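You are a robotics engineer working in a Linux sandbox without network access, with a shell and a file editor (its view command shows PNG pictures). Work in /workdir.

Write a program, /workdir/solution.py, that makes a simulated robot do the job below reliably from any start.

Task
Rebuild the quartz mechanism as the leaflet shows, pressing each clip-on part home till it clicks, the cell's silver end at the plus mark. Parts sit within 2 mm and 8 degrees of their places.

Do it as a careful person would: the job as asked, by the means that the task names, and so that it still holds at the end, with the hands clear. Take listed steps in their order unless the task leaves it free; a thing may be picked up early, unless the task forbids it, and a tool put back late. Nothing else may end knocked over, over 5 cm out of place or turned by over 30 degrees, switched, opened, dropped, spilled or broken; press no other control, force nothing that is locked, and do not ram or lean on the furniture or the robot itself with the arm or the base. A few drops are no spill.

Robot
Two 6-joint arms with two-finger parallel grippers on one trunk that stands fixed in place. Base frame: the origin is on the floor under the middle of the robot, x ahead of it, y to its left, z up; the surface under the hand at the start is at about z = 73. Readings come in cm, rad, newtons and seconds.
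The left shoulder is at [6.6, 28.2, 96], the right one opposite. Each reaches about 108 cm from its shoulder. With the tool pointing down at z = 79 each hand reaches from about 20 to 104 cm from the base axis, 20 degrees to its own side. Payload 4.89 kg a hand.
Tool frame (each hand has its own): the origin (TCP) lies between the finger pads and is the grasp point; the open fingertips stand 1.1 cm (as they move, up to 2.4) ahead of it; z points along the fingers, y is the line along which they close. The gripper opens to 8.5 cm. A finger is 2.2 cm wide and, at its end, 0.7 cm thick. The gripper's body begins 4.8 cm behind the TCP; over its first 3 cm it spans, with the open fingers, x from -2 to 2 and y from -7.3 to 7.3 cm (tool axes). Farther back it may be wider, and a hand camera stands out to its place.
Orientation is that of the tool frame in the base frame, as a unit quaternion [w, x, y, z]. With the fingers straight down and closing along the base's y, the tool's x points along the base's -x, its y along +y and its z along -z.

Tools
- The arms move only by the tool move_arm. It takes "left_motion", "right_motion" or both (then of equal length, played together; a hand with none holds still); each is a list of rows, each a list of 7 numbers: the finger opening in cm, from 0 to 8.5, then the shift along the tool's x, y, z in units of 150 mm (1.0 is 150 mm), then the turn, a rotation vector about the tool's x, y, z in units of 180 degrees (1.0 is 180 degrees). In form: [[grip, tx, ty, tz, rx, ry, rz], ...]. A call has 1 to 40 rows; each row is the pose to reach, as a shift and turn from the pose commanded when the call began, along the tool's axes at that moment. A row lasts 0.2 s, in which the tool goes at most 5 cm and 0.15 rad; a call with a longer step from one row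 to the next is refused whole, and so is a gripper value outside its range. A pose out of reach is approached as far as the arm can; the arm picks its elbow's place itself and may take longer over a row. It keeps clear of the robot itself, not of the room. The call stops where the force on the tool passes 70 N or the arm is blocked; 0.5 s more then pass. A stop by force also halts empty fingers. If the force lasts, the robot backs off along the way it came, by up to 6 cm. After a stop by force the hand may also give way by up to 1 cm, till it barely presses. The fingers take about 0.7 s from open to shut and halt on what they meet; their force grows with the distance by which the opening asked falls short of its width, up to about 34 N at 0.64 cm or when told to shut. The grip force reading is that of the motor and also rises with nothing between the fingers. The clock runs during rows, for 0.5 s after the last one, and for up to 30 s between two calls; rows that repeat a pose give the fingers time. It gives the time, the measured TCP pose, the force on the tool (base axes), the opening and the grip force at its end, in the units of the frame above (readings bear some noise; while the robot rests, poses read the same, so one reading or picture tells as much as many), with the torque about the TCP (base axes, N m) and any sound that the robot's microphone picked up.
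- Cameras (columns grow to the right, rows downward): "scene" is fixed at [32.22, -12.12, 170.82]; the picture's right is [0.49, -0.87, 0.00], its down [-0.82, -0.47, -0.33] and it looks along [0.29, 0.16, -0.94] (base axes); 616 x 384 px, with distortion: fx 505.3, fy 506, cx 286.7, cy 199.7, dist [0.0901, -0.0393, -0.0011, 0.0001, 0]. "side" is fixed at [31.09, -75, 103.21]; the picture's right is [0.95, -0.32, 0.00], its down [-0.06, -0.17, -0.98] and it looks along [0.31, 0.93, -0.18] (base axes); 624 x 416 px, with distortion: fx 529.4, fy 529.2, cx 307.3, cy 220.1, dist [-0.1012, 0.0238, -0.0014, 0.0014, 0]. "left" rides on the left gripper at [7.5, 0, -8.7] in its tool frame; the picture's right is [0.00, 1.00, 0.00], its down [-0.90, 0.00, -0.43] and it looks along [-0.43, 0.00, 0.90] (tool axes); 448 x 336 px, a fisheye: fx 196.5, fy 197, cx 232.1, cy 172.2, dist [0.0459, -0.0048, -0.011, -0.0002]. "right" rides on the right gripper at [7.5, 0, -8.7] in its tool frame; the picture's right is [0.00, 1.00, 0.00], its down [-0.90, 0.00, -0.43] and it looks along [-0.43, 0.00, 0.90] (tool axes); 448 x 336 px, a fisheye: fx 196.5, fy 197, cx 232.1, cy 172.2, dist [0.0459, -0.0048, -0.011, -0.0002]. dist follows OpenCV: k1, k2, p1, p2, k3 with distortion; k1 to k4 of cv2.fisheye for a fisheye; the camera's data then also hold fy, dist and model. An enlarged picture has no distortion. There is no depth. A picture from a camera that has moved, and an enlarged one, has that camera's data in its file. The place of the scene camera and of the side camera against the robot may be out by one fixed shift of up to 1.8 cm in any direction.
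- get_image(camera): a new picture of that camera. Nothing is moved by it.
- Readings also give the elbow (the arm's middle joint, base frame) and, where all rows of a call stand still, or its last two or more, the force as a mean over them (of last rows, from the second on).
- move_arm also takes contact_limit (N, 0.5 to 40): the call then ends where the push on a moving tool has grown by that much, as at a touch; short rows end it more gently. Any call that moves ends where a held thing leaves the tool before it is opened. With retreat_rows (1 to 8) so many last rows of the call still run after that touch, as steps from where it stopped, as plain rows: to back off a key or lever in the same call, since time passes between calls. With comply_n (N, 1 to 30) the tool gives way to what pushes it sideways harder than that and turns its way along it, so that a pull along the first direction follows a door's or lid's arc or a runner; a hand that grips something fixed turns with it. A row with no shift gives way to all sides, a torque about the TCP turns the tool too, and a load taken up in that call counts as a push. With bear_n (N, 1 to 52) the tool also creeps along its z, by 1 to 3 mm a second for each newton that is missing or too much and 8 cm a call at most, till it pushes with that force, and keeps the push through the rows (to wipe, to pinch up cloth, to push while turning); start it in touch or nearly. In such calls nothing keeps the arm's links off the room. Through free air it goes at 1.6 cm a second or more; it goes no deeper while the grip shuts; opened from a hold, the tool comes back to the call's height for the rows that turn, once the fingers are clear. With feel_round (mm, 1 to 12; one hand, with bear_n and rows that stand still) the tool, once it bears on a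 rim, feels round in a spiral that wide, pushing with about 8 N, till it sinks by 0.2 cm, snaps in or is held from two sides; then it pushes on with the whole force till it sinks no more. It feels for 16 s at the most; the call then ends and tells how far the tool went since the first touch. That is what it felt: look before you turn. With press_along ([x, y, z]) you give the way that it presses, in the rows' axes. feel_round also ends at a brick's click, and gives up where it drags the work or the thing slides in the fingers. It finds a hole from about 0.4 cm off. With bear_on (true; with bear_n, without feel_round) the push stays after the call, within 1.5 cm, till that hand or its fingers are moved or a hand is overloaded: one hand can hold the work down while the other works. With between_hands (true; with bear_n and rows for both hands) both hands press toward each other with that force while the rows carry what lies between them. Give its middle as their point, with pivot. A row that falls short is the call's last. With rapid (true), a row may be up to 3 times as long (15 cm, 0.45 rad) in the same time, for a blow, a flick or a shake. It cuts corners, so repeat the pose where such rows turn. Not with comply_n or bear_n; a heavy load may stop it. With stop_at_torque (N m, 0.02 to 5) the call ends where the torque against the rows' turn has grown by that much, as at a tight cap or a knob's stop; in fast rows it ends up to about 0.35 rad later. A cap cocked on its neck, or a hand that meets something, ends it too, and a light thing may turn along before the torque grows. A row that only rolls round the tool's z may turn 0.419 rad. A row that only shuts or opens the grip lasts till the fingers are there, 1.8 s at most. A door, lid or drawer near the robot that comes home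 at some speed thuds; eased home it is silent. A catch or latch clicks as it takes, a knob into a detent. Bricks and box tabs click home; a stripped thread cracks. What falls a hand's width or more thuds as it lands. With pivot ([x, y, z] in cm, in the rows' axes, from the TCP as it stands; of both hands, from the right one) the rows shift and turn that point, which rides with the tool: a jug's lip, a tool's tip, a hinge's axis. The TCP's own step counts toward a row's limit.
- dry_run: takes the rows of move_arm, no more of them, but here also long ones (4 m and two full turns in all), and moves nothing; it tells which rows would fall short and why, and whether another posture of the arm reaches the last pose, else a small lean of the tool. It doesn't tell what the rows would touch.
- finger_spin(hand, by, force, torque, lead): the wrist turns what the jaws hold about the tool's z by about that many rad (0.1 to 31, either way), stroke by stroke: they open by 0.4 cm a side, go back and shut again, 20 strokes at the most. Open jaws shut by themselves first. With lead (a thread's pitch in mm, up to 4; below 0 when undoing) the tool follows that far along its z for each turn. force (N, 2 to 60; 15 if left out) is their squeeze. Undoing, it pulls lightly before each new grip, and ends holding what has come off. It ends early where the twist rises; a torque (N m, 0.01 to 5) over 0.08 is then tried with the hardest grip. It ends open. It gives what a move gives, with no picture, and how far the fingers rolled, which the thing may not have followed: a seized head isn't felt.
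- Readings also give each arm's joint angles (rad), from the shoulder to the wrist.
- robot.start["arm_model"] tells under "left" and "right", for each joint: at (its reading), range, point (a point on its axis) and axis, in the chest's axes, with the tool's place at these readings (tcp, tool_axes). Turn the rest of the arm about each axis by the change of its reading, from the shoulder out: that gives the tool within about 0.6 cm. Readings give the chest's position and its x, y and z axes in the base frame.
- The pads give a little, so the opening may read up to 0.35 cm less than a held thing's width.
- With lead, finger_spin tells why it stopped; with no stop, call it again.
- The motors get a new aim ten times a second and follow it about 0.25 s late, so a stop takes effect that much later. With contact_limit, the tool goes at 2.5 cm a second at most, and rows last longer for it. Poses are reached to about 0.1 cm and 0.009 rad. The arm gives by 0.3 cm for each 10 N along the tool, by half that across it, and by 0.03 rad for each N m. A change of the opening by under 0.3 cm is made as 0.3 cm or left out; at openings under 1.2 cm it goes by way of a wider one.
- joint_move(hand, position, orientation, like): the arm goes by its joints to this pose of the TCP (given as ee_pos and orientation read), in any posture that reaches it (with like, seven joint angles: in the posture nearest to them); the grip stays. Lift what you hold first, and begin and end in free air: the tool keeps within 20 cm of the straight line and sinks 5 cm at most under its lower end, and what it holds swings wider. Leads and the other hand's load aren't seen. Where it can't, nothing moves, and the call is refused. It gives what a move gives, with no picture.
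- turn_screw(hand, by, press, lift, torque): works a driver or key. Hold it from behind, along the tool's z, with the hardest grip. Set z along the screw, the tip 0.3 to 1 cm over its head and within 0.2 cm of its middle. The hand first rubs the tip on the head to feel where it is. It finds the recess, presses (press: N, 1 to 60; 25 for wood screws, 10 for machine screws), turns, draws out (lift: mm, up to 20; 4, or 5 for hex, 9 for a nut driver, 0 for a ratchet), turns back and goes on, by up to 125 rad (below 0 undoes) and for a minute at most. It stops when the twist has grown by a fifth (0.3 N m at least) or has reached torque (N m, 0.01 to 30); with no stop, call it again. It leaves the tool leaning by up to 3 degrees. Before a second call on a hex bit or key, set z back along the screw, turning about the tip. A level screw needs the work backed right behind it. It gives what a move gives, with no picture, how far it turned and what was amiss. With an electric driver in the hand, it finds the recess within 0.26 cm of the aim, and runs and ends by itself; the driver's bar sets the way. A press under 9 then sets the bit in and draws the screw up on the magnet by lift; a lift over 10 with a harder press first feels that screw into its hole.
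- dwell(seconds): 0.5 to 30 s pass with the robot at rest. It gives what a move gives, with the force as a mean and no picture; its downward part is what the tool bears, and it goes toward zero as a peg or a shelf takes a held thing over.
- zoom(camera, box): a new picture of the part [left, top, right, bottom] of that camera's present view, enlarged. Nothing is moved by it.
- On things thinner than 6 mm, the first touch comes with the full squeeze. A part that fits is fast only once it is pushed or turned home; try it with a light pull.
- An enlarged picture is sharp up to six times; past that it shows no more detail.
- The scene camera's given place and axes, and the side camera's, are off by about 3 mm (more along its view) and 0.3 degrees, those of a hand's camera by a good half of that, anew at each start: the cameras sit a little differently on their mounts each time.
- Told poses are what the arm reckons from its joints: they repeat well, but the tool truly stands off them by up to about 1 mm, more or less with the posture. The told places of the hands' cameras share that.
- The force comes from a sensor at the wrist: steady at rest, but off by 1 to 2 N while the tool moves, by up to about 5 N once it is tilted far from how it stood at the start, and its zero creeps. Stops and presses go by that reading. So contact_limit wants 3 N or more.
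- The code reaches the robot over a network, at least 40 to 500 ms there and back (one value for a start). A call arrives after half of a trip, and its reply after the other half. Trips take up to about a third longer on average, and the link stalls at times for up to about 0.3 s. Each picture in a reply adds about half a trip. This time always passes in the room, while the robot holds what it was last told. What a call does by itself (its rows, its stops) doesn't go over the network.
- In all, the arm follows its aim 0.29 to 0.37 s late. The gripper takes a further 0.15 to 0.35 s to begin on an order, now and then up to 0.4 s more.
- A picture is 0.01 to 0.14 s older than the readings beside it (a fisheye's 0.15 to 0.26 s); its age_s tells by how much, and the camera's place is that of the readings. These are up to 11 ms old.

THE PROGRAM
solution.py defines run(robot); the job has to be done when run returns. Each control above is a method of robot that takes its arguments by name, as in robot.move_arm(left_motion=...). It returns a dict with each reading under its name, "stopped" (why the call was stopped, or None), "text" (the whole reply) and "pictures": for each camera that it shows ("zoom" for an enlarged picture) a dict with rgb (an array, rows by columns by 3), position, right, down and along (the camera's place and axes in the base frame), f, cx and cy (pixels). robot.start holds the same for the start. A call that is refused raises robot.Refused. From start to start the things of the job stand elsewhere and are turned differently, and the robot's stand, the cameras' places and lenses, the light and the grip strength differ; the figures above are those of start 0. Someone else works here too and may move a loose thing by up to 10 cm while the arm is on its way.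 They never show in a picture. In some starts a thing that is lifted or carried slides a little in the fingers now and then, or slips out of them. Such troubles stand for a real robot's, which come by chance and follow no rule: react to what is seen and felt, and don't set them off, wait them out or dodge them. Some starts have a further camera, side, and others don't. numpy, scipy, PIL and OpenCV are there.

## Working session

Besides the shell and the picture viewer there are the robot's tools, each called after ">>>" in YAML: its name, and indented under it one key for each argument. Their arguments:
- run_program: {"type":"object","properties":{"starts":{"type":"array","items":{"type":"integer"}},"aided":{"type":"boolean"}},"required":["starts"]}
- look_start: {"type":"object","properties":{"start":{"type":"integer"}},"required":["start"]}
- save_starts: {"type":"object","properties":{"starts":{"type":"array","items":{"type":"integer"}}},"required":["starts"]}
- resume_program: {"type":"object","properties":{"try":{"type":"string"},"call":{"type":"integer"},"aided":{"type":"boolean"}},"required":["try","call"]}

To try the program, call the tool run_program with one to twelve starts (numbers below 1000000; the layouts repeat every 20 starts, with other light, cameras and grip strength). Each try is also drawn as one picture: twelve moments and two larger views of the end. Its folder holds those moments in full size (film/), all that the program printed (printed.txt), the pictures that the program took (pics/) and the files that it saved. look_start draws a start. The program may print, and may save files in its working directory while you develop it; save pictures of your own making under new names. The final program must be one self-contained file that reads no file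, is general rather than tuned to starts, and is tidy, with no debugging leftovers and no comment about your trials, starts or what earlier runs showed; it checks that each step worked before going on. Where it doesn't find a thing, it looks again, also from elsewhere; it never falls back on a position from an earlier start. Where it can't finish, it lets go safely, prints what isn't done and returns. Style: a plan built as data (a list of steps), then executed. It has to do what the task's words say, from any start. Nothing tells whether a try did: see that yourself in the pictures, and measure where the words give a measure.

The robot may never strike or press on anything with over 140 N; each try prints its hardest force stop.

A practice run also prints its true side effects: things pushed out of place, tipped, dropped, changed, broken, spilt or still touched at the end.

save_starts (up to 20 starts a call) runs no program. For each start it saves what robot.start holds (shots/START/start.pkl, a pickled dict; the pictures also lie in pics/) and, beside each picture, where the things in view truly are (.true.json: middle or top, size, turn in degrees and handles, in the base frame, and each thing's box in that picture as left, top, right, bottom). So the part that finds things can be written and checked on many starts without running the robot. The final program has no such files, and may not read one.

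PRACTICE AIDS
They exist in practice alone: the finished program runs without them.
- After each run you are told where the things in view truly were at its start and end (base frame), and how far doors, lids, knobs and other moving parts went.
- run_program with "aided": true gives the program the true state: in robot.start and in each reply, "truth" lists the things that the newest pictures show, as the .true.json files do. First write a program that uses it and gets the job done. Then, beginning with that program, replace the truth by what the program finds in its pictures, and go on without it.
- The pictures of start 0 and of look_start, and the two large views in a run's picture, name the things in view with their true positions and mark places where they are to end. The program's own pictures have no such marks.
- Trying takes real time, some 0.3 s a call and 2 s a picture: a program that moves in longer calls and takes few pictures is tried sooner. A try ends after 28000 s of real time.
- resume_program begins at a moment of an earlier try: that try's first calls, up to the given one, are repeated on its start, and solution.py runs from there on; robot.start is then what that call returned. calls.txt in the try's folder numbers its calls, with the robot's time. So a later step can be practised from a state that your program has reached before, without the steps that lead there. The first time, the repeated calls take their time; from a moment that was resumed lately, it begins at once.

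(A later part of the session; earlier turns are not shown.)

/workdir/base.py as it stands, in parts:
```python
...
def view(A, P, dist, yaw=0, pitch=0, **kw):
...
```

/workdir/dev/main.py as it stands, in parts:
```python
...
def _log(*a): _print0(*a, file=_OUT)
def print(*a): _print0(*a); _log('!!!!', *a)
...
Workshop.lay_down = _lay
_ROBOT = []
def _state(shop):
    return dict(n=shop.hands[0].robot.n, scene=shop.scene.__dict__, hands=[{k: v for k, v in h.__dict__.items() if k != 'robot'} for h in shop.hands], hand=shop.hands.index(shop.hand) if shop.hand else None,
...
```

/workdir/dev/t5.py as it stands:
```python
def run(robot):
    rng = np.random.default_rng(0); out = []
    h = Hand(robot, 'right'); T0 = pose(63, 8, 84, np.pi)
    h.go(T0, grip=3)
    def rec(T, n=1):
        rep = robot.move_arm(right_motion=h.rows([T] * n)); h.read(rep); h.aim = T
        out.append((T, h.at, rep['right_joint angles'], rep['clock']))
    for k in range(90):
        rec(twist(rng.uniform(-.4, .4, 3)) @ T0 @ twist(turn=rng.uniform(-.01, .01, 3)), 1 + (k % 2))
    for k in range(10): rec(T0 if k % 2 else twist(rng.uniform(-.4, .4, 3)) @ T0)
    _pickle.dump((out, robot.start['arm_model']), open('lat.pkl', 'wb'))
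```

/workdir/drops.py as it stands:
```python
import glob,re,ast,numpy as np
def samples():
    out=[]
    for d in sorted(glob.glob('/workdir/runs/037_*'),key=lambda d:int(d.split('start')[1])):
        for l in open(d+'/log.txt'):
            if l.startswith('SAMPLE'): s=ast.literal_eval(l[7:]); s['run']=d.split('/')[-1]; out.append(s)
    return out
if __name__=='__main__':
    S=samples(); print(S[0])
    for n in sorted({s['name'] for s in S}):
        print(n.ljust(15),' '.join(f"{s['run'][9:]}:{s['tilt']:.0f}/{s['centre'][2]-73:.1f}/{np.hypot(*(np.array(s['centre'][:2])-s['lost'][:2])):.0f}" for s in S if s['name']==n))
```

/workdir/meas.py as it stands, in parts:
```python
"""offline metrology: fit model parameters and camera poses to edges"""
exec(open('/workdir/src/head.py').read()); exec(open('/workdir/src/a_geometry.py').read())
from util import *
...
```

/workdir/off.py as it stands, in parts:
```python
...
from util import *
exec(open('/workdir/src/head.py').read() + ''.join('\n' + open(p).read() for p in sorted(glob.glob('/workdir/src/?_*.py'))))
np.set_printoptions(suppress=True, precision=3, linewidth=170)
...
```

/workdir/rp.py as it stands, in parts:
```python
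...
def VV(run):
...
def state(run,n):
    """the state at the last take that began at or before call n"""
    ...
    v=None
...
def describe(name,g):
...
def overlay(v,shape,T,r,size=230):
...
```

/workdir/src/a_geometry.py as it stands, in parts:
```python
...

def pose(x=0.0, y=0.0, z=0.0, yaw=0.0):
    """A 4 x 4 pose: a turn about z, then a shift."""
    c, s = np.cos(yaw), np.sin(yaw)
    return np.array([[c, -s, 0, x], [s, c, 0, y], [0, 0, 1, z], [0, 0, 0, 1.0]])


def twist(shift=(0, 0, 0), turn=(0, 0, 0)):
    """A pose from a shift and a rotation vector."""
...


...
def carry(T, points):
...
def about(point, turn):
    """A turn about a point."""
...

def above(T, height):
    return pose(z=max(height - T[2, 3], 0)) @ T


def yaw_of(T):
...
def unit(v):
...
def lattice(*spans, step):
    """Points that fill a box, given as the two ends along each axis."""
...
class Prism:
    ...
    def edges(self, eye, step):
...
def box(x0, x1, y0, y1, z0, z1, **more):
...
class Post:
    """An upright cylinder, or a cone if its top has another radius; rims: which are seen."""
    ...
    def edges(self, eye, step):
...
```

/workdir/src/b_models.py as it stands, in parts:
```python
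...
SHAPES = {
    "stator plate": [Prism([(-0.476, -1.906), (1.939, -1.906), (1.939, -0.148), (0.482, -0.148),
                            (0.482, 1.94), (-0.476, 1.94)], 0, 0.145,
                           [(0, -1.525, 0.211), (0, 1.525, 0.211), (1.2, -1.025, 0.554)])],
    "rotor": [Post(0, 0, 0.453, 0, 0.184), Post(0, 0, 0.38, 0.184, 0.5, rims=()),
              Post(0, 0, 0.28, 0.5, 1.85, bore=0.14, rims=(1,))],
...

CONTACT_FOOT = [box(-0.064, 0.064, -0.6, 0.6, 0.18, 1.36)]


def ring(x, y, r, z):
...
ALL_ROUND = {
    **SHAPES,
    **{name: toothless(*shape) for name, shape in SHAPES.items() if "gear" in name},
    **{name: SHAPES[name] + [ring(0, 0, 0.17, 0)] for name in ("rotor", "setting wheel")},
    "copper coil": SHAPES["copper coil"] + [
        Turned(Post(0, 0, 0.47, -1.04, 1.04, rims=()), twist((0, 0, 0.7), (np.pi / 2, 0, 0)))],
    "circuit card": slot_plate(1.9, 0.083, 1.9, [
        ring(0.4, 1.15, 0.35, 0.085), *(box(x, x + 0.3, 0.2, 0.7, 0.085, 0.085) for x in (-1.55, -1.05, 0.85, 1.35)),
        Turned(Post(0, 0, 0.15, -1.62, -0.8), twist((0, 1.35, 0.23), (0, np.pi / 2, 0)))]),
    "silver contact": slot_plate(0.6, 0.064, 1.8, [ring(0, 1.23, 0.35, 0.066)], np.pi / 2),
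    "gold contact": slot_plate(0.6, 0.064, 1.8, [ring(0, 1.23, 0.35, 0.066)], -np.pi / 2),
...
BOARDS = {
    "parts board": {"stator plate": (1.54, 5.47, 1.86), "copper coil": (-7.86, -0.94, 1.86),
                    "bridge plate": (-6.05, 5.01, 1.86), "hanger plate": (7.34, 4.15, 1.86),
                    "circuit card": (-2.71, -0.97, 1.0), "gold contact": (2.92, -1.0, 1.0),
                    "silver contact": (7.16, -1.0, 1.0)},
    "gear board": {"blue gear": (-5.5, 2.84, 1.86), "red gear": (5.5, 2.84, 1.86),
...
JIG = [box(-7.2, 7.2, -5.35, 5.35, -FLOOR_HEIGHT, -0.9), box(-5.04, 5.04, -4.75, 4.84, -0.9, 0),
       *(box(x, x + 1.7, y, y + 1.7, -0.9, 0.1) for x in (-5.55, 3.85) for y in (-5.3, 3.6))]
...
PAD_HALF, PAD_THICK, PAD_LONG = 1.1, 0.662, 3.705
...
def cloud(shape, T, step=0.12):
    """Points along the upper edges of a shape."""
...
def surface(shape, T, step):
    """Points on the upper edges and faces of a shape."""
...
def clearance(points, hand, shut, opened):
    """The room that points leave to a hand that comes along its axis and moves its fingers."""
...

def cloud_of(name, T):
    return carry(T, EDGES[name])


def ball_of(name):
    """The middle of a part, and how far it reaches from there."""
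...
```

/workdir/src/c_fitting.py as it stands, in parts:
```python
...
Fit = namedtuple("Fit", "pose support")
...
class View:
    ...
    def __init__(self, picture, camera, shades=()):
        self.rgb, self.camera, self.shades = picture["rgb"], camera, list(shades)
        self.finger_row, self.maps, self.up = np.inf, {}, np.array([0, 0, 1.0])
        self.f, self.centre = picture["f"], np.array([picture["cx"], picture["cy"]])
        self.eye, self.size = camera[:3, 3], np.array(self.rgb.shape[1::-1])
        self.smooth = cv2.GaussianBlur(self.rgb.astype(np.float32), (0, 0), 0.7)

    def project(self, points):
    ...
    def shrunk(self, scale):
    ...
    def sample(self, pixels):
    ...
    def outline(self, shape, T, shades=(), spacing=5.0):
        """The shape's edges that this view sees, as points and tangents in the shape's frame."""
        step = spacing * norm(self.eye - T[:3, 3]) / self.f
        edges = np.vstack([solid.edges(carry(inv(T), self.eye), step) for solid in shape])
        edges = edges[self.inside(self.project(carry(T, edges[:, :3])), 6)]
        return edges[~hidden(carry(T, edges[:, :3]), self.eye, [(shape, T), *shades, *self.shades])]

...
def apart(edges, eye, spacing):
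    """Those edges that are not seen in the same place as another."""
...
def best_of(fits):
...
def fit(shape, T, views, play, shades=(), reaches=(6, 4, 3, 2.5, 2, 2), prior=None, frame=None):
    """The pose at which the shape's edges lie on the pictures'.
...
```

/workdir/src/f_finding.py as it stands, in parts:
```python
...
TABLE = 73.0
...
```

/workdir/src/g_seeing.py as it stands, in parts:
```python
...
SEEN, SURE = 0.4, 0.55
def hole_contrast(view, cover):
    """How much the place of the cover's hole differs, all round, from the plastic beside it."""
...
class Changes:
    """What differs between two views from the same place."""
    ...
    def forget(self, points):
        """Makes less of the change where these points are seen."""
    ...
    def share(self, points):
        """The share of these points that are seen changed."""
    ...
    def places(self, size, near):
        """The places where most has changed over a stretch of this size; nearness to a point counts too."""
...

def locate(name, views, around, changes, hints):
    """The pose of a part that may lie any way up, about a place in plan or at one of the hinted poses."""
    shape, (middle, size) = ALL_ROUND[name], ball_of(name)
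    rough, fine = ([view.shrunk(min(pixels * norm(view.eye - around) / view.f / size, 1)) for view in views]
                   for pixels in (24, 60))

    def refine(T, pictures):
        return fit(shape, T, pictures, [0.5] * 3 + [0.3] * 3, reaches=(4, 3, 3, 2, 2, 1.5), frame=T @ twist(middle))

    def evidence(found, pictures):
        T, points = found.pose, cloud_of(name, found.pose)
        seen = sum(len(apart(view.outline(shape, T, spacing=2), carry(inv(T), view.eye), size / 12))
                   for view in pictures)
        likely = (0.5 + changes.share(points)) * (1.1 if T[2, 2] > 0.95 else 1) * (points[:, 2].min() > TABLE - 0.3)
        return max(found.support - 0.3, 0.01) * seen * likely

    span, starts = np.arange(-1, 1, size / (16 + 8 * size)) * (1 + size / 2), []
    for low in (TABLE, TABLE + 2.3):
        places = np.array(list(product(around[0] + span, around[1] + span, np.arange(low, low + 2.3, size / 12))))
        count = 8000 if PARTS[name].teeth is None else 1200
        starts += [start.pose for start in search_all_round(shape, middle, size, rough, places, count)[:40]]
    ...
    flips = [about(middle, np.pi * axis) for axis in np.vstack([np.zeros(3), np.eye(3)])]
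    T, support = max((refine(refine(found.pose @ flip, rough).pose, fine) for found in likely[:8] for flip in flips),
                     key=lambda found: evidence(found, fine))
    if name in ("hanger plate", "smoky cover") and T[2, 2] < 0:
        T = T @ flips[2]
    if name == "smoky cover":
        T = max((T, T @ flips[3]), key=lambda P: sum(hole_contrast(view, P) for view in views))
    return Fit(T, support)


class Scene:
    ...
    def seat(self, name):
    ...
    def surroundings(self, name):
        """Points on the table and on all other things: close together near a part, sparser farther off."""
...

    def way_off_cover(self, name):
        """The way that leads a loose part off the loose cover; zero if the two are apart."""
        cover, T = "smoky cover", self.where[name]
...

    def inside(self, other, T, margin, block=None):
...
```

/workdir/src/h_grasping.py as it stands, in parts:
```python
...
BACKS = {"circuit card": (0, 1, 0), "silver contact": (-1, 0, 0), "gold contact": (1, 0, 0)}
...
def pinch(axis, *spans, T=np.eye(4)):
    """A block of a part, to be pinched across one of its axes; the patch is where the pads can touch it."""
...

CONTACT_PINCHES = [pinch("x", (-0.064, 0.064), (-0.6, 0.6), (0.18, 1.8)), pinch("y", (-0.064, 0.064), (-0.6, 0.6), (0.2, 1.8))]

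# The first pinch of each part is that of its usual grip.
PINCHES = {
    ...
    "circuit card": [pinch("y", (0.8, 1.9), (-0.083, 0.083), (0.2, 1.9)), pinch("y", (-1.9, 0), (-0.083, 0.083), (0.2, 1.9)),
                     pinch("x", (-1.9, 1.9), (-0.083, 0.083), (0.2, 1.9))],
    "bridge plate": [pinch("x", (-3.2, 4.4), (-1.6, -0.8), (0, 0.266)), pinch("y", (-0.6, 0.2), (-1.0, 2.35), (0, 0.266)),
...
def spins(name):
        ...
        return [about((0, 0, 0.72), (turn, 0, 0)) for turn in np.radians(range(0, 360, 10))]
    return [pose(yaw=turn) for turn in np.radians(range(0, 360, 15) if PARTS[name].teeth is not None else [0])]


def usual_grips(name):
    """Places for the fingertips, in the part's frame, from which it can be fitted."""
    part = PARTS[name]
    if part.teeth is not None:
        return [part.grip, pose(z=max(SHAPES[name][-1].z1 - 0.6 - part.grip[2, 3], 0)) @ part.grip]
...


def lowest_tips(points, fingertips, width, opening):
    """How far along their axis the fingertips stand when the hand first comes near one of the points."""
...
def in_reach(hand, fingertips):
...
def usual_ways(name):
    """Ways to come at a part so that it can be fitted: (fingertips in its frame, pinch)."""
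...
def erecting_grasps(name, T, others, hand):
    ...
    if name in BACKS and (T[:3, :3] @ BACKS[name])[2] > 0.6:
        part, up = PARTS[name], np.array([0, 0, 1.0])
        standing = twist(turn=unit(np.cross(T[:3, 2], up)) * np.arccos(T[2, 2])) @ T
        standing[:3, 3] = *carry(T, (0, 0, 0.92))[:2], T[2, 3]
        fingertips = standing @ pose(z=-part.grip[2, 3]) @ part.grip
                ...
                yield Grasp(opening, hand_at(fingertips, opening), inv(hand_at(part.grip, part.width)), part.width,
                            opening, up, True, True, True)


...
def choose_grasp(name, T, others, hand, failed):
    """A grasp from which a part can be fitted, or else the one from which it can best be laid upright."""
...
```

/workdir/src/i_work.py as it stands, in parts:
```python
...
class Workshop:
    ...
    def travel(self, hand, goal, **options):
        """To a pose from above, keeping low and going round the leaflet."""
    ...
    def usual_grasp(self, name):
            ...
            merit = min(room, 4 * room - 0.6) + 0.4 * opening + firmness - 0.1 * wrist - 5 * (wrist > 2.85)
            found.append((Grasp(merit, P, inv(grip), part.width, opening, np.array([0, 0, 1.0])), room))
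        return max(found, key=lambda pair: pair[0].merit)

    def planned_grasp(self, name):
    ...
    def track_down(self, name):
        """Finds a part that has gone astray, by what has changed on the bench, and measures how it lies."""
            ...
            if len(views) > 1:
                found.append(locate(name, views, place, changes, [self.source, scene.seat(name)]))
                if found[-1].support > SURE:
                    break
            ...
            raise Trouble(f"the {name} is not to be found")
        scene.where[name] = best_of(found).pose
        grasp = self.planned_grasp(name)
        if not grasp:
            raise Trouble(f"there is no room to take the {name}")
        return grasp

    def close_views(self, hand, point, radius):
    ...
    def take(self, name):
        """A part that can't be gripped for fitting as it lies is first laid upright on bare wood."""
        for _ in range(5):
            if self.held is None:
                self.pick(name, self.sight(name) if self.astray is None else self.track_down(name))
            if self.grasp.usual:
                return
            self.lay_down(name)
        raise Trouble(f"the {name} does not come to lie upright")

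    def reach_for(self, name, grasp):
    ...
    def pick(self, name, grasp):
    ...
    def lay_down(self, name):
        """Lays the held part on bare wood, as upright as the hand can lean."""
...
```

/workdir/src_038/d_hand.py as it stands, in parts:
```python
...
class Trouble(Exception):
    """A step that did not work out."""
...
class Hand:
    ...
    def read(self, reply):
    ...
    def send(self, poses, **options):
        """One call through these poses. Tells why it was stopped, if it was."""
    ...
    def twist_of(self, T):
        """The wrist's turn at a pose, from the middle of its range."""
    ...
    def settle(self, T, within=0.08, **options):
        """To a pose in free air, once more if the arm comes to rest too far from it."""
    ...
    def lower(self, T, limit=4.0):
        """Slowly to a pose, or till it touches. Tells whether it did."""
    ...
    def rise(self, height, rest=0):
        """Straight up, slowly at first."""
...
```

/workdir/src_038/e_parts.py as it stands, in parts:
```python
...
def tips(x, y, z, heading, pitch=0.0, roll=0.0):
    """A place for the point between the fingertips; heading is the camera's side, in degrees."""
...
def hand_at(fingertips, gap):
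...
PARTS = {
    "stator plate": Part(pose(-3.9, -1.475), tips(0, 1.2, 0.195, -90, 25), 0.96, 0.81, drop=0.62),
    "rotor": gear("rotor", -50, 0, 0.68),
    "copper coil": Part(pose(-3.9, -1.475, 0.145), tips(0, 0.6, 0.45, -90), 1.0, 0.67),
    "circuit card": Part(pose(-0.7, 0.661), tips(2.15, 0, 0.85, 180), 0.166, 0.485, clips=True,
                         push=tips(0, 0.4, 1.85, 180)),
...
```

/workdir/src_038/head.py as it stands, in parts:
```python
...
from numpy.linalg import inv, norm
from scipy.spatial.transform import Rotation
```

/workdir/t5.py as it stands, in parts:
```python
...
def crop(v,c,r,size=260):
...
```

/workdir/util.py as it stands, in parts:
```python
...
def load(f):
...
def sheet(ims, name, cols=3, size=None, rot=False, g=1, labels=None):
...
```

```bash
cd /workdir; python3 - <<'E'
p='src/g_seeing.py'; s=open(p).read()
s=s.replace('''def locate(name''','''def red_end(view, cell):
    """How much redder the cell is at its minus end than at its plus end."""
    ends = np.array([lattice((x - 0.3, x + 0.3), (0, 0), (0.72, 0.72), step=0.1) for x in (-1.9, 1.9)])
    minus, plus = np.log(view.sample(view.project(carry(cell, ends))).mean(axis=1).clip(0) + 4) @ (1, -1, 0)
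    return minus - plus


def levelled(T, middle):
    """The pose, turned about a point so that the axis nearest to the vertical is plumb."""
    axis = max(np.vstack([T[:3, :3].T, -T[:3, :3].T]), key=lambda way: way[2])
    return about(carry(T, middle), unit(np.cross(axis, UP)) * np.arccos(min(axis[2], 1))) @ T


def locate(name''')
s=s.replace('''    if name in ("hanger plate", "smoky cover") and T[2, 2] < 0:
        T = T @ flips[2]
    if name == "smoky cover":
        T = max((T, T @ flips[3]), key=lambda P: sum(hole_contrast(view, P) for view in views))
''','''    flat = fit(shape, levelled(T, middle), fine, [0.5] * 3 + [0, 0, 0.3], reaches=(3, 2, 2, 1.5),
               frame=twist(carry(T, middle)))
    if np.abs(T[2, :3]).max() > 0.98 and flat.support > support - 0.08:
        T = flat.pose
    if name in ("hanger plate", "smoky cover") and T[2, 2] < 0:
        T = T @ flips[2]
    if name in TELLTALES:
        T = max((T, T @ flips[3]), key=lambda P: sum(TELLTALES[name](view, P) for view in views))
''')
s=s.replace('''def levelled(''','''TELLTALES = {"smoky cover": hole_contrast, "red cell": red_end}


def levelled(''')
s=s.replace('''    def way_off_cover(self, name):''','''    def settled(self, name, T, views):
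        """The pose, moved along the line of sight onto the top that the part all but touches."""
        lowest = min(cloud_of(name, T), key=lambda point: point[2])
        blocks = [("housing", JIG[0]), ("housing", JIG[1]), *((board, SHAPES[board][0]) for board in BOARDS)]
        tops = [self.where[other][2, 3] + block.z1 for other, block in blocks
                if self.inside(other, twist(lowest), 0.3, block)]
        gap = min(lowest[2] - np.array([TABLE, *tops]), key=abs)
        sight = np.mean([view.eye for view in views], axis=0) - lowest
        return twist(-gap * sight / sight[2]) @ T if abs(gap) < 0.4 else T

    def way_off_cover(self, name):''')
open(p,'w').write(s)
p='src/a_geometry.py'; s=open(p).read()
s=s.replace('''def pose(x''','''UP = np.array([0, 0, 1.0])


def pose(x''',1)
open(p,'w').write(s)
p='src/c_fitting.py'; s=open(p).read()
s=s.replace("step = spacing * norm(self.eye - T[:3, 3]) / self.f","step = spacing * max(norm(self.eye - T[:3, 3]), 8) / self.f").replace("np.inf, {}, np.array([0, 0, 1.0])","np.inf, {}, UP")
open(p,'w').write(s)
p='src/h_grasping.py'; s=open(p).read()
s=s.replace('''    return [pose(yaw=turn) for turn in np.radians(range(0, 360, 15) if PARTS[name].teeth is not None else [0])]''','''    step = 15 if PARTS[name].teeth is not None else 180 if name == "copper coil" else 360
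    return [pose(yaw=turn) for turn in np.radians(range(0, 360, step))]''')
s=s.replace('''CONTACT_PINCHES = [pinch("x", (-0.064, 0.064), (-0.6, 0.6), (0.18, 1.8)), pinch("y", (-0.064, 0.064), (-0.6, 0.6), (0.2, 1.8))]''','''CONTACT_PINCHES = [pinch("x", (-0.064, 0.064), (-0.6, 0.6), (0.18, 1.8)),
                   pinch("y", (-0.064, 0.064), (-0.6, 0.6), (0.2, 1.8)),
                   pinch("z", (-0.02, 0.02), (-0.5, 0.5), (0, 1.8))]''')
s=s.replace('''                     pinch("x", (-1.9, 1.9), (-0.083, 0.083), (0.2, 1.9))],''','''                     pinch("x", (-1.9, 1.9), (-0.083, 0.083), (0.2, 1.9)), pinch("z", (-1.8, 1.8), (-0.02, 0.02), (0, 1.9))],''')
s=s.replace("        part, up = PARTS[name], np.array([0, 0, 1.0])\n","        part = PARTS[name]\n").replace("np.cross(T[:3, 2], up)","np.cross(T[:3, 2], UP)").replace("opening, up, True","opening, UP, True")
s=s.replace("*carry(T, (0, 0, 0.92))[:2], T[2, 3]","*carry(T, (0, 0, 0.92))[:2], cloud_of(name, T)[:, 2].min()")
open(p,'w').write(s)
p='src/i_work.py'; s=open(p).read()
s=s.replace("opening, np.array([0, 0, 1.0])), room)","opening, UP), room)")
s=s.replace('''                found.append(locate(name, views, place, changes, [self.source, scene.seat(name)]))
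                if found[-1].support > SURE:''','''                T, support = locate(name, views, place, changes, [self.source, scene.seat(name)])
                found.append(Fit(scene.settled(name, T, views), support))
                if support > SURE - 0.05:''')
open(p,'w').write(s)
E
cat > r2.py <<'E'
import sys
from rp import *
R={**pickle.load(open('r1_0.pkl','rb')),**pickle.load(open('r1_1.pkl','rb'))}
for (run,n),(name,T,ns) in R.items():
    if not any(a in name for a in sys.argv[1:]): continue
    sc,hands,rest,before=state(run,n); V=[VV(run)[k] for k in ns]; mid,size=ball_of(name)
    fine=[v.shrunk(min(60*norm(v.eye-T[:3,3])/v.f/size,1)) for v in V]
    a=fit(ALL_ROUND[name],T,fine,[.5]*3+[.3]*3,reaches=(3,2,2,1.5),frame=T@twist(mid))
    flat=fit(ALL_ROUND[name],levelled(T,mid),fine,[.5]*3+[0,0,.3],reaches=(3,2,2,1.5),frame=twist(carry(T,mid)))
    if np.abs(T[2,:3]).max()>.98 and flat.support>a.support-.08: T=flat.pose
    T2=sc.settled(name,T,V); sc.where[name]=T2; hand=hands[V[0].side=='left']
    print(run[9:],name,f'{a.support:.2f} flat {flat.support:.2f}',T[2,:3].round(2),(T2-T)[:3,3].round(2),'red',name=='red cell' and round(red_end(V[0],T),2),describe(name,choose_grasp(name,T2,sc.surroundings(name),hand,[])))
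E
python3 r2.py card cell coil bridge
```

```text
0 copper coil 0.60 flat 0.65 [ 1. -0. -0.] [-0.02  0.    0.07] red False m3.13 w3.83 op4.7  pitch 6 roll 0 LAY pitch -60 roll 0 tilt 24 drop 0.33
1 copper coil 0.81 flat 0.79 [ 0. -0.  1.] [-0.01  0.    0.05] red False m3.26 w1.00 op1.9 U pitch -10 roll 0
2 copper coil 0.79 flat 0.81 [ 0. -0.  1.] [-0.04 -0.01  0.19] red False m3.02 w1.00 op1.5 U pitch 10 roll -0
4 copper coil 0.84 flat 0.78 [-0.  0.  1.] [-0.03 -0.    0.11] red False m2.78 w1.00 op1.9 U pitch 0 roll -0
0 circuit card 0.74 flat 0.82 [-0.  1. -0.] [0. 0. 0.] red False NO GRASP
0 bridge plate 0.84 flat 0.83 [-0.  0.  1.] [0. 0. 0.] red False m2.46 w7.60 op8.5 UG pitch 0 roll -0
0 red cell 0.76 flat 0.77 [-0. -0.  1.] [-0.02  0.01  0.06] red 1.12 NO GRASP
1 circuit card 0.82 flat 0.62 [-0.    0.99  0.15] [-0.05 -0.    0.15] red False m2.93 w3.80 op4.7  pitch -10 roll 0 LAY pitch -18 roll 0 tilt 0 drop 0.07
1 bridge plate 0.83 flat 0.54 [ 0.04 -0.27  0.96] [-0.   -0.    0.01] red False m2.56 w7.60 op8.5 U pitch -26 roll 3
1 red cell 0.85 flat 0.84 [-0.   -0.3   0.96] [-0.02  0.01  0.07] red 1.14 m3.17 w1.44 op2.3 U pitch -10 roll 3
2 circuit card 0.79 flat 0.83 [0. 1. 0.] [-0.1   0.03  0.31] red False m2.70 w0.17 op2.7 UGE pitch -0 roll -0
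2 bridge plate 0.82 flat 0.56 [ 0.19  0.17 -0.97] [-0.03 -0.    0.06] red False m3.09 w1.72 op2.6  pitch 32 roll -14 LAY pitch -66 roll -16 tilt 73 drop 0.00
2 red cell 0.87 flat 0.85 [ 0. -0.  1.] [-0.04 -0.01  0.12] red 1.04 m3.28 w1.44 op2.3  pitch 0 roll 0 LAY pitch -0 roll 0 tilt 0 drop 0.02
4 circuit card 0.54 flat 0.34 [ 0.   -0.99  0.14] [-0.05  0.02  0.19] red False m2.09 w3.80 op4.7 G pitch 34 roll -0 LAY pitch -60 roll 0 tilt 78 drop 0.03
4 bridge plate 0.80 flat 0.69 [-0.08 -0.09  0.99] [-0.03  0.01  0.06] red False m2.00 w3.35 op4.2 G pitch 29 roll -5 LAY pitch 24 roll 0 tilt 0 drop 0.04
4 red cell 0.84 flat 0.83 [ 0.   -0.23  0.97] [-0.03 -0.01  0.08] red 1.1 m2.21 w1.44 op1.9 UG pitch -0 roll 17
6 circuit card 0.88 flat 0.46 [ 0.2  -0.95 -0.24] [-0.03 -0.01  0.09] red False m2.13 w3.80 op4.7 G pitch -39 roll -11 LAY pitch 42 roll 0 tilt 84 drop 0.04
```

```bash
cd /workdir; cat > r3.py <<'E'
from rp import *
R={**pickle.load(open('r1_0.pkl','rb')),**pickle.load(open('r1_1.pkl','rb'))}
ims=[]
for (run,n),(name,T,ns) in R.items():
    if 'card' in name or (name=='red cell' and run[-1] in '0'): ims+=[overlay(VV(run)[k],ALL_ROUND[name],T,3.2,250) for k in ns]
    if name=='red cell' and run[-1] in '02':
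        sc,hands,rest,before=state(run,n); V=[VV(run)[k] for k in ns]; hand=hands[V[0].side=='left']; T=sc.settled(name,levelled(T,ball_of(name)[0]),V); sc.where[name]=T
        O=sc.surroundings(name)
        for g,b in usual_ways(name):
            F=T@g; print(run,V[0].side,F[:3,3],round(np.degrees(yaw_of(F))),round(hand.twist_of(F),2),in_reach(hand,F),round(lowest_tips(O,F,1.44,1.94),2),round(lowest_tips(surface(ALL_ROUND[name],T,.12),F,1.44,1.94),2))
sheet(ims,'a',6)
E
python3 r3.py
```

```text
039_start0 left [57.935  8.439 73.2  ] -91 1.9 True 3.71 -1.96
039_start0 left [57.935  8.439 73.2  ] -91 1.9 True 3.95 -1.68
039_start0 left [57.935  8.439 73.2  ] -91 1.9 True 3.96 -1.73
039_start0 left [57.935  8.439 73.2  ] 89 -1.24 True 3.71 -1.96
039_start0 left [57.935  8.439 73.2  ] 89 -1.24 True 3.96 -1.73
039_start0 left [57.935  8.439 73.2  ] 89 -1.24 True 3.95 -1.68
039_start2 right [60.84  -6.938 73.2  ] -89 1.23 True 1.53 -1.96
039_start2 right [60.84  -6.938 73.2  ] -89 1.23 True 1.67 -1.68
039_start2 right [60.84  -6.938 73.2  ] -89 1.23 True 1.5 -1.73
039_start2 right [60.84  -6.938 73.2  ] 91 -1.91 True 1.53 -1.96
039_start2 right [60.84  -6.938 73.2  ] 91 -1.91 True 1.5 -1.73
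039_start2 right [60.84  -6.938 73.2  ] 91 -1.91 True 1.67 -1.68
```

View /workdir/v/a.png

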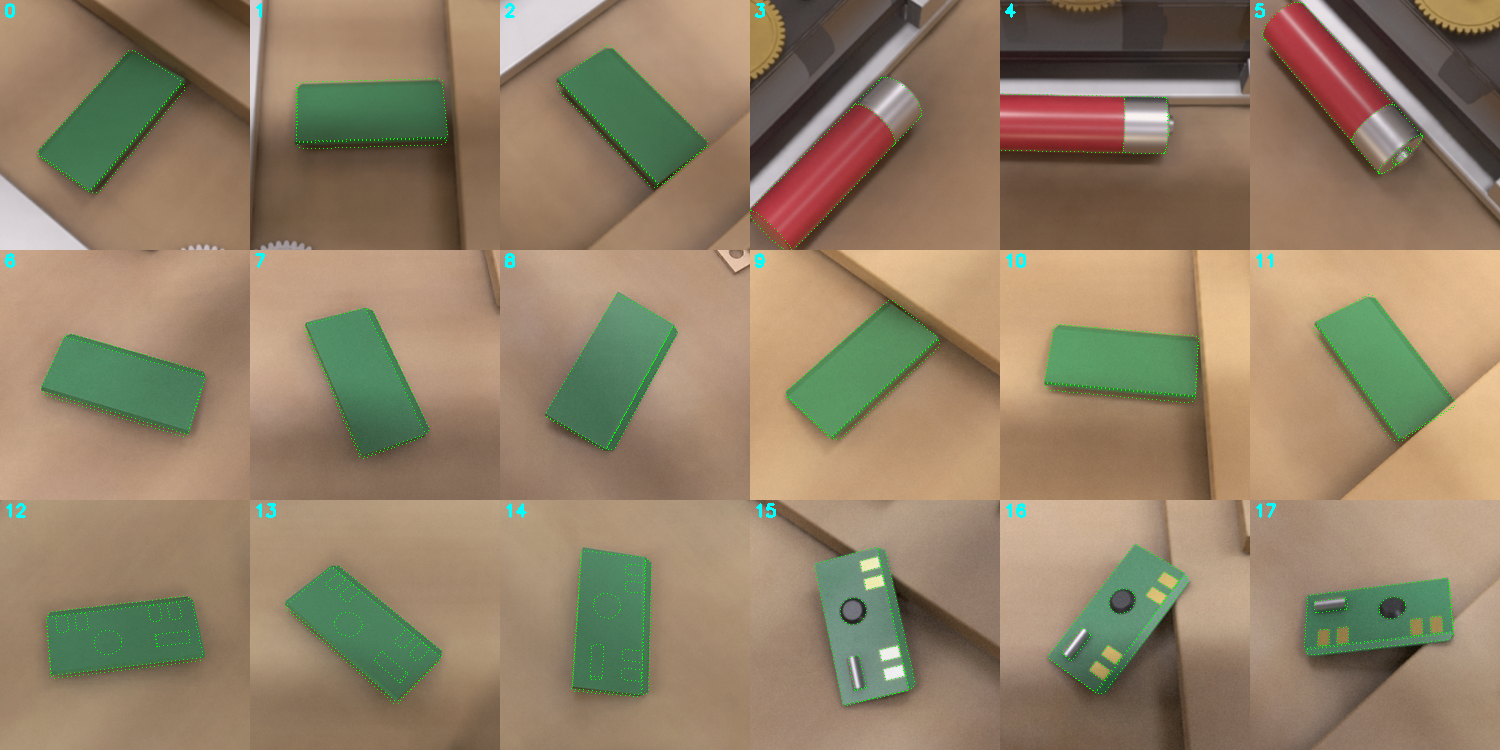

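```bash
cd /workdir; python3 drops.py | tail -16 | cut -c1-170; cat > r4.py <<'E'
from rp import *
import t5
R={**pickle.load(open('r1_0.pkl','rb')),**pickle.load(open('r1_1.pkl','rb'))}
name,T,ns=[v for (r,n),v in R.items() if r[-1]=='6' and 'card' in v[0]][0]
ims=[overlay(VV('039_start6')[k],ALL_ROUND[name],T,2.2,400) for k in ns]
E={}
for f in sorted(glob.glob('ev[01].pkl'))+sorted(glob.glob('ev[01]x.pkl')): E.update(pickle.load(open(f,'rb')))
for i,s in enumerate(t5.S):
    if 'contact' in s['name'] and i in E:
        T=E[i][0]; print(i,s['run'],s['name'],s['tilt'],round(s['centre'][2]-73,2),'back up',(T[:3,:3]@BACKS[s['name']])[2].round(2),'z',T[2,2].round(2),round(E[i][1],2))
        ims.append(t5.crop(t5.VV(s['run'])[s['views'][1]],s['centre'],1.5))
sheet(ims[:3],'b',3,g=1); sheet(ims[3:],'a',8,190,g=.75)
E
python3 r4.py
```

```text
blue gear       0:0/1.6/6 1:0/1.6/8 2:0/0.6/12 4:0/1.6/6 6:0/1.6/8 7:27/1.2/11 8:0/1.6/9 10:0/1.6/7 14:4/0.7/10 16:0/1.6/8
bridge plate    0:6/0.9/10 1:29/0.8/7 2:4/0.9/9 4:9/0.4/10 6:23/1.2/9 7:49/1.9/5 8:137/1.1/13 10:27/1.3/10 14:28/0.8/7 16:19/1.9/12
circuit card    0:79/3.1/3 4:90/3.4/1 6:111/2.2/3 7:102/0.8/7 8:63/2.3/3 10:87/2.7/1 14:76/0.1/10 16:64/3.4/4
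copper coil     0:14/1.3/6 1:0/0.6/8 2:90/0.6/10 4:0/0.6/14 6:16/1.1/9 7:0/0.6/14 10:90/0.8/9 14:0/0.6/9 16:91/1.4/10
gold contact    0:85/1.1/4 1:85/1.1/8 2:85/1.1/7 4:66/1.4/7 6:85/1.1/8 7:90/1.1/10 8:90/1.1/7 10:90/1.1/7 14:85/1.1/8 16:85/1.1/8
green gear      0:118/0.5/9 1:0/0.5/10 2:118/0.5/6 4:118/0.5/9 6:0/0.5/8 7:0/0.5/7 8:0/0.5/8 10:0/0.5/8 14:118/0.5/8 16:0/0.5/8
hanger plate    0:0/2.0/9 1:0/2.0/8 2:0/2.0/8 4:21/1.6/7 6:21/1.6/8 7:0/1.1/8 8:0/1.1/7 10:6/2.1/8 14:0/1.1/8 16:0/2.0/8
red cell        0:45/0.9/8 1:34/0.7/9 2:47/0.7/8 6:10/0.7/12 7:23/1.1/8 8:85/0.7/9 10:165/1.0/8 14:135/0.8/8 16:121/2.2/7
red gear        0:25/1.0/7 1:0/0.5/10 2:0/1.5/7 4:0/0.5/8 7:20/1.9/8 8:0/1.5/9 10:0/0.5/6 14:0/1.5/7 16:0/1.5/9
rotor           0:0/0.9/4 1:95/0.3/5 2:95/0.3/6 4:0/2.4/6 6:0/2.4/7 8:0/0.9/3 10:79/2.1/8 14:0/0.9/9 16:0/3.1/9
setting wheel   0:0/0.6/9 1:0/0.6/7 2:180/0.6/12 4:87/0.7/10 6:0/0.6/9 7:87/0.7/9 8:90/0.7/8 10:0/0.6/19 16:0/0.6/8
silver contact  0:90/1.1/7 1:90/1.1/7 2:90/1.1/9 4:90/1.6/10 6:85/1.1/12 7:85/1.6/6 8:90/1.1/8 10:50/1.6/7 14:90/1.1/7 16:90/1.1/9
smoky cover     0:0/1.1/7 1:11/2.0/10 2:2/1.2/8 4:0/1.1/7 6:5/1.3/4 7:153/2.3/5 8:11/2.0/9 10:0/1.1/10 14:15/1.8/5 16:0/1.1/4
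stator plate    0:180/0.1/7 1:16/2.2/8 2:0/0.1/10 4:9/0.4/8 6:31/1.1/9 7:180/0.1/7 8:180/0.1/7 10:19/2.2/10 14:180/0.1/7 16:9/0.4/7
white gear      0:119/2.1/6 1:0/0.8/14 2:0/0.8/8 4:0/2.7/5 6:119/0.6/8 7:0/0.8/8 8:0/0.8/8 10:119/2.1/4 14:0/0.8/9 16:0/0.8/6
yellow gear     0:0/0.7/8 2:0/0.7/8 4:0/0.7/6 6:129/0.6/9 7:0/0.7/9 8:0/0.7/7 10:129/0.6/9 16:0/0.7/7
3 037_start0 silver contact 90 1.1 back up -1.0 z -0.01 0.59
6 037_start0 gold contact 85 1.1 back up 1.0 z 0.07 0.62
19 037_start1 silver contact 90 1.1 back up -1.0 z -0.01 0.63
22 037_start1 gold contact 85 1.1 back up 1.0 z 0.07 0.73
33 037_start2 silver contact 90 1.1 back up -0.99 z -0.02 0.52
36 037_start2 gold contact 85 1.1 back up 1.0 z 0.06 0.57
48 037_start4 silver contact 90 1.6 back up -0.32 z -0.0 0.62
51 037_start4 gold contact 66 1.4 back up 0.91 z 0.41 0.75
63 037_start6 silver contact 85 1.1 back up 1.0 z 0.07 0.53
66 037_start6 gold contact 85 1.1 back up 1.0 z 0.07 0.77
77 037_start7 silver contact 85 1.6 back up 1.0 z 0.09 0.73
93 037_start8 silver contact 90 1.1 back up -1.0 z -0.02 0.7
111 037_start10 gold contact 90 1.1 back up -1.0 z 0.01 0.75
```

View /workdir/v/b.png

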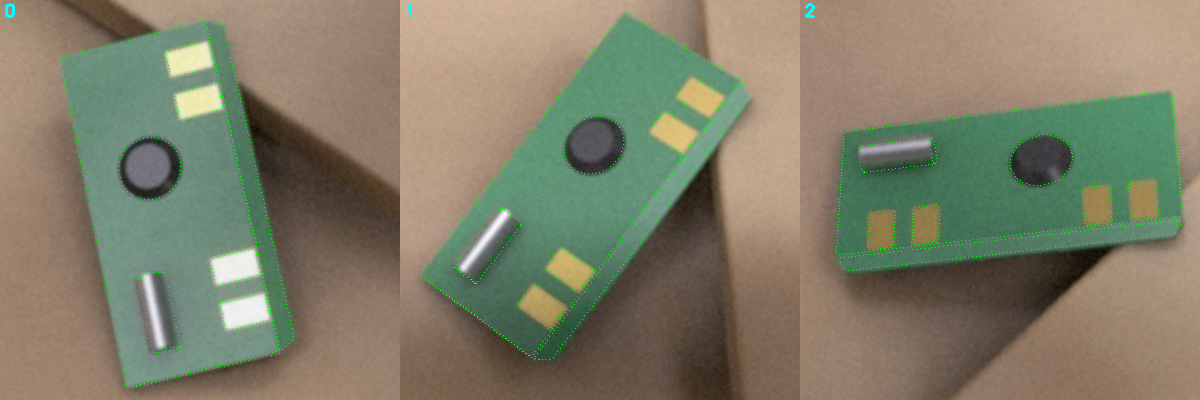

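View /workdir/v/a.png

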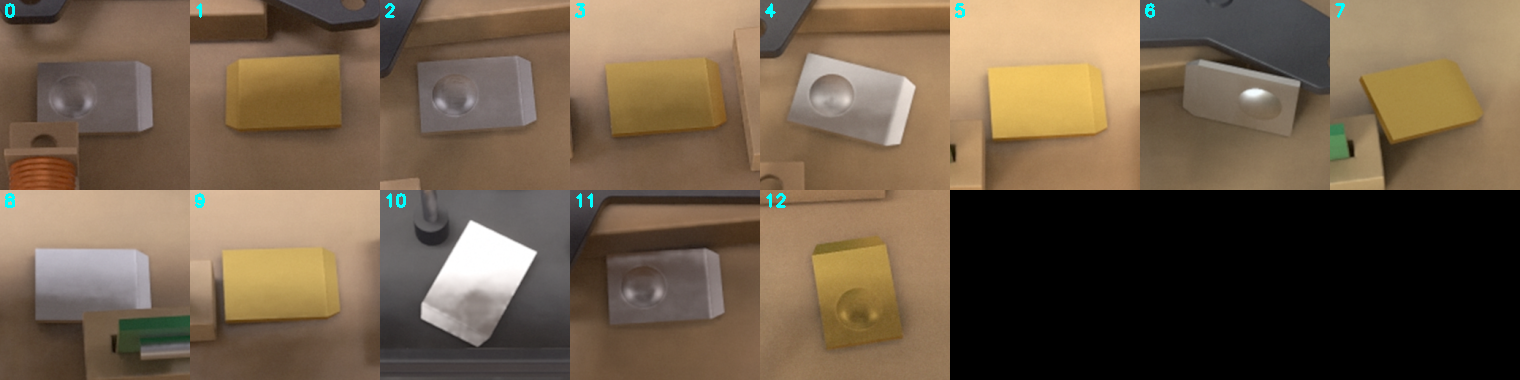

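```bash
cd /workdir; python3 - <<'E'
p='src/head.py'; s=open(p).read()
s=s.replace("from scipy.spatial.transform","from scipy.spatial import ConvexHull, KDTree\nfrom scipy.spatial.transform"); open(p,'w').write(s)
p='src/b_models.py'; s=open(p).read()
s=s.replace("        ring(0.4, 1.15, 0.35, 0.085), *(box(","        Post(0.4, 1.15, 0.35, 0.083, 0.25, top=0.22, rims=(0,)),\n        *(box(")
s=s.replace("twist((0, 1.35, 0.23), (0, np.pi / 2, 0))","twist((0, 1.35, 0.16), (0, np.pi / 2, 0))").replace("Post(0, 0, 0.15, -1.62, -0.8)","Post(0, 0, 0.13, -1.62, -0.8)")
s=s.replace("[ring(0, 1.23, 0.35, 0.066)]","[DOME]").replace('''CONTACT_FOOT = [box(-0.064, 0.064, -0.6, 0.6, 0.18, 1.36)]
''','''CONTACT_FOOT = [box(-0.064, 0.064, -0.6, 0.6, 0.18, 1.36)]
DOME = Post(0, 1.23, 0.35, 0.064, 0.16, top=0.08, rims=(0,))
''')
a=s.index('EDGES = '); b=s.index('def cloud_of')
s=s[:a]+'''EDGES = {name: np.vstack([cloud(shape, np.eye(4)), *(solid.edges(30 * UP + 20, 0.1)[:, :3] for solid in shape)])
         for name, shape in ALL_ROUND.items()}


'''+s[b:]
open(p,'w').write(s)
p='src/a_geometry.py'; s=open(p).read()
s=s.replace('''def above(''','''def plumbed(T, axis, point):
    """The pose, turned about a point so that an axis points straight up."""
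    return about(point, unit(np.cross(axis, UP)) * np.arccos(np.clip(axis[2], -1, 1))) @ T


def above(''')
open(p,'w').write(s)
p='src/g_seeing.py'; s=open(p).read()
a=s.index('def levelled'); b=s.index('def locate')
s=s[:a]+'''def at_rest(name, T):
    """The pose, tipped onto the side of the part's hull that lies under its middle."""
    points = cloud_of(name, T)
    middle, sides = points.mean(axis=0), ConvexHull(points).equations
    under = sides[np.argmax(sides[:, 2] / (sides[:, :3] @ middle + sides[:, 3]))]
    return plumbed(T, -under[:3], middle)


'''+s[b:]
a=s.index('    def evidence'); b=s.index('    span, starts =')
s=s[:a]+'''    def evidence(found, pictures):
        T, points = found.pose, cloud_of(name, found.pose)
        seen = sum(len(apart(view.outline(shape, T, spacing=2), carry(inv(T), view.eye), size / 12))
                   for view in pictures)
        likely = (0.5 + changes.share(points)) * (1.1 if T[2, 2] > 0.95 else 1) * (points[:, 2].min() > TABLE - 0.5)
        return max(found.support - 0.35, 0.01) * seen * likely

'''+s[b:]
a=s.index('    T, support = max((refine'); b=s.index('    if name in ("hanger plate"')
s=s[:a]+'''    free = [refine(refine(found.pose @ flip, rough).pose, fine) for found in likely[:8] for flip in flips]
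    resting = [fit(shape, at_rest(name, T), fine, [0.5] * 3 + [0, 0, 0.3], frame=twist(carry(T, middle)))
               for T, support in free if support > best_of(free).support - 0.35]
    T, support = max(free + [Fit(T, support + 0.05) for T, support in resting], key=lambda found: evidence(found, fine))
'''+s[b:]
open(p,'w').write(s)
p='src/h_grasping.py'; s=open(p).read()
s=s.replace("standing = twist(turn=unit(np.cross(T[:3, 2], UP)) * np.arccos(T[2, 2])) @ T","standing = plumbed(T, T[:3, 2], T[:3, 3])")
s+='''

def choose_drag(name, T, others, hand):
    """How shut fingers can draw a part into the open: the hand's pose on it and the shift, or None."""
    own = surface(ALL_ROUND[name], T, 0.12)
    middle, found = own.mean(axis=0), []
    top = max(own[np.argsort(norm((own - middle)[:, :2], axis=1))[:40]], key=lambda point: point[2])
    others = others[others[:, 2] > cloud_of(name, T)[:, 2].min() + 0.15]
    walls = KDTree(np.vstack([others[:, :2], (0, 0)]))
    touches = [hand_at(tips(*top, heading, pitch) @ pose(PAD_HALF * (pitch < 0)), 0)
               for heading in range(0, 360, 20) for pitch in (0, -30)]
    for angle, far in product(np.radians(range(0, 360, 15)), (1.2, 2.4, 3.6)):
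        shifts = np.outer(np.arange(0, far + 0.1, 0.6), (np.cos(angle), np.sin(angle), 0))
        gaps = [walls.query((own + shift)[::3, :2])[0] for shift in shifts]
        if min(gap.min() for gap in gaps[1:]) > min(gaps[0].min(), 0.15) - 0.02:
            found.append((min(gaps[-1].min(), 1.5) + np.minimum(gaps[-1], 2.5).mean() - 0.05 * far, shifts))
    for _, shifts in sorted(found, key=lambda pair: -pair[0]):
        room, touch = max(((min(clearance(others, twist(shift) @ P, 0, 0) for shift in shifts), P)
                           for P in touches if in_reach(hand, P)), key=lambda pair: pair[0], default=(0, None))
        if room > 0.05:
            return touch, shifts[-1]
'''
open(p,'w').write(s)
p='src/i_work.py'; s=open(p).read()
s=s.replace('''        scene.where[name] = best_of(found).pose
        grasp = self.planned_grasp(name)
        if not grasp:
            raise Trouble(f"there is no room to take the {name}")
        return grasp
''','''        scene.where[name], self.astray = best_of(found).pose, carry(best_of(found).pose, ball_of(name)[0])
        return self.planned_grasp(name)
''')
s=s.replace('''        """A part that can't be gripped for fitting as it lies is first laid upright on bare wood."""
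        for _ in range(5):
            if self.held is None:
                self.pick(name, self.sight(name) if self.astray is None else self.track_down(name))
            if self.grasp.usual:
                return
            self.lay_down(name)
        raise Trouble(f"the {name} does not come to lie upright")
''','''        """A part that can't be gripped for fitting as it lies is first drawn clear or laid upright on bare wood."""
        for _ in range(6):
            if self.held is None:
                grasp = self.sight(name) if self.astray is None else self.track_down(name)
                if not grasp:
                    self.draw_clear(name)
                    continue
                self.pick(name, grasp)
            if self.grasp.usual:
                return
            self.lay_down(name)
        raise Trouble(f"the {name} does not come to lie so that it can be fitted")

    def draw_clear(self, name):
        """Shut fingers press lightly on a part and draw it along."""
        hand, scene = self.hand, self.scene
        drag = choose_drag(name, scene.where[name], scene.surroundings(name), hand)
        if not drag:
            raise Trouble(f"there is no room to take the {name}")
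        touch, shift = drag
        self.travel(hand, above(touch, TABLE + 8), grip=0)
        hand.lower(pose(z=1) @ touch)
        hand.settle(pose(z=1) @ touch, 0.1)
        hand.lower(pose(z=-0.5) @ touch, 3.0)
        pressed = pose(z=-0.12) @ hand.aim
        hand.send([pressed] * 2)
        hand.lower(twist(shift) @ pressed, 12.0)
        self.astray = self.astray + (hand.at - touch)[:3, 3]
        hand.rise(3.0)
''')
open(p,'w').write(s)
p='dev/main.py'; s=open(p).read()
s=s.replace("_ROBOT = []\n","""_drag0 = choose_drag
def choose_drag(name, T, others, hand):
    d = _drag0(name, T, others, hand); _log('   GRASP drag', name, d and (d[0][:3, 3].round(1), round(np.degrees(yaw_of(d[0]))), round(np.degrees(np.arcsin(-d[0][2, 0]))), d[1].round(1))); return d
_ROBOT = []
""")
open(p,'w').write(s)
E
cat > r5.py <<'E'
import sys
from rp import *
R={**pickle.load(open('r1_0.pkl','rb')),**pickle.load(open('r1_1.pkl','rb'))}
for (run,n),(name,T,ns) in [r for r in R.items() if 'card' in r[1][0] or r[0][0][-1]=='0' and r[1][0] in('red cell','white gear','setting wheel')][int(sys.argv[1])::2]:
    sc,hands,rest,before=state(run,n); V=[VV(run)[k] for k in ns]; t=time.time()
    ch=Changes(before,VV(run)[n]); ch.forget(cloud_of(name,rest['source'])); place=ch.places(ball_of(name)[1],rest['astray'])[0]
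    T,sup=locate(name,V,place,ch,[]); T2=sc.settled(name,T,V); sc.where[name]=T2; hand=hands[V[0].side=='left']; t1=time.time()
    O=sc.surroundings(name); g=choose_grasp(name,T2,O,hand,[]); d=None if g else choose_drag(name,T2,O,hand)
    print(run[9:],name,f'{sup:.2f}',T[2,:3].round(2),(T2-T)[:3,3].round(2),describe(name,g),d and (round(np.degrees(yaw_of(d[0]))),d[0][2,0].round(1),d[1].round(1)),f'{t1-t:.0f}+{time.time()-t1:.0f}s')
E
(python3 r5.py 0 & python3 r5.py 1; wait)
```

```text
0 setting wheel 0.63 [ 0.79 -0.62 -0.  ] [-0.03  0.    0.08] m2.67 w1.50 op2.4  pitch 6 roll -7 LAY pitch -60 roll 0 tilt 24 drop 0.00 None 10+2s
0 red cell 0.83 [-0.   -0.07  1.  ] [-0.02  0.01  0.07] NO GRASP (180, np.float64(0.0), array([-2.4,  0. ,  0. ])) 16+5s
2 circuit card 0.93 [-0.    0.98  0.22] [-0.03  0.01  0.08] NO GRASP (100, np.float64(0.5), array([0.6, 2.3, 0. ])) 20+0s
6 circuit card 0.89 [ 0.19 -0.95 -0.24] [-0.02 -0.01  0.08] m2.11 w3.80 op4.7 G pitch -39 roll -11 LAY pitch 42 roll 0 tilt 84 drop 0.03 None 20+0s
0 white gear 0.72 [-0.31  0.82 -0.49] [-0.05  0.    0.13] m3.26 w0.14 op1.0  pitch 0 roll -29 LAY pitch -6 roll 42 tilt 48 drop -0.00 None 8+6s
0 circuit card 0.64 [-0. -1.  0.] [-0.08  0.03  0.28] m1.49 w1.90 op2.8 G pitch 36 roll 0 LAY pitch -60 roll -9 tilt 83 drop 0.00 None 20+0s
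1 circuit card 0.97 [-0.    0.98  0.22] [-0.    0.    0.01] m2.97 w3.80 op4.7  pitch -5 roll 0 LAY pitch -18 roll 0 tilt 0 drop 0.16 None 20+0s
4 circuit card 0.90 [-0.01  0.97  0.24] [-0.04  0.02  0.15] m2.70 w0.17 op2.7 UGE pitch -0 roll -0 None 20+0s
```

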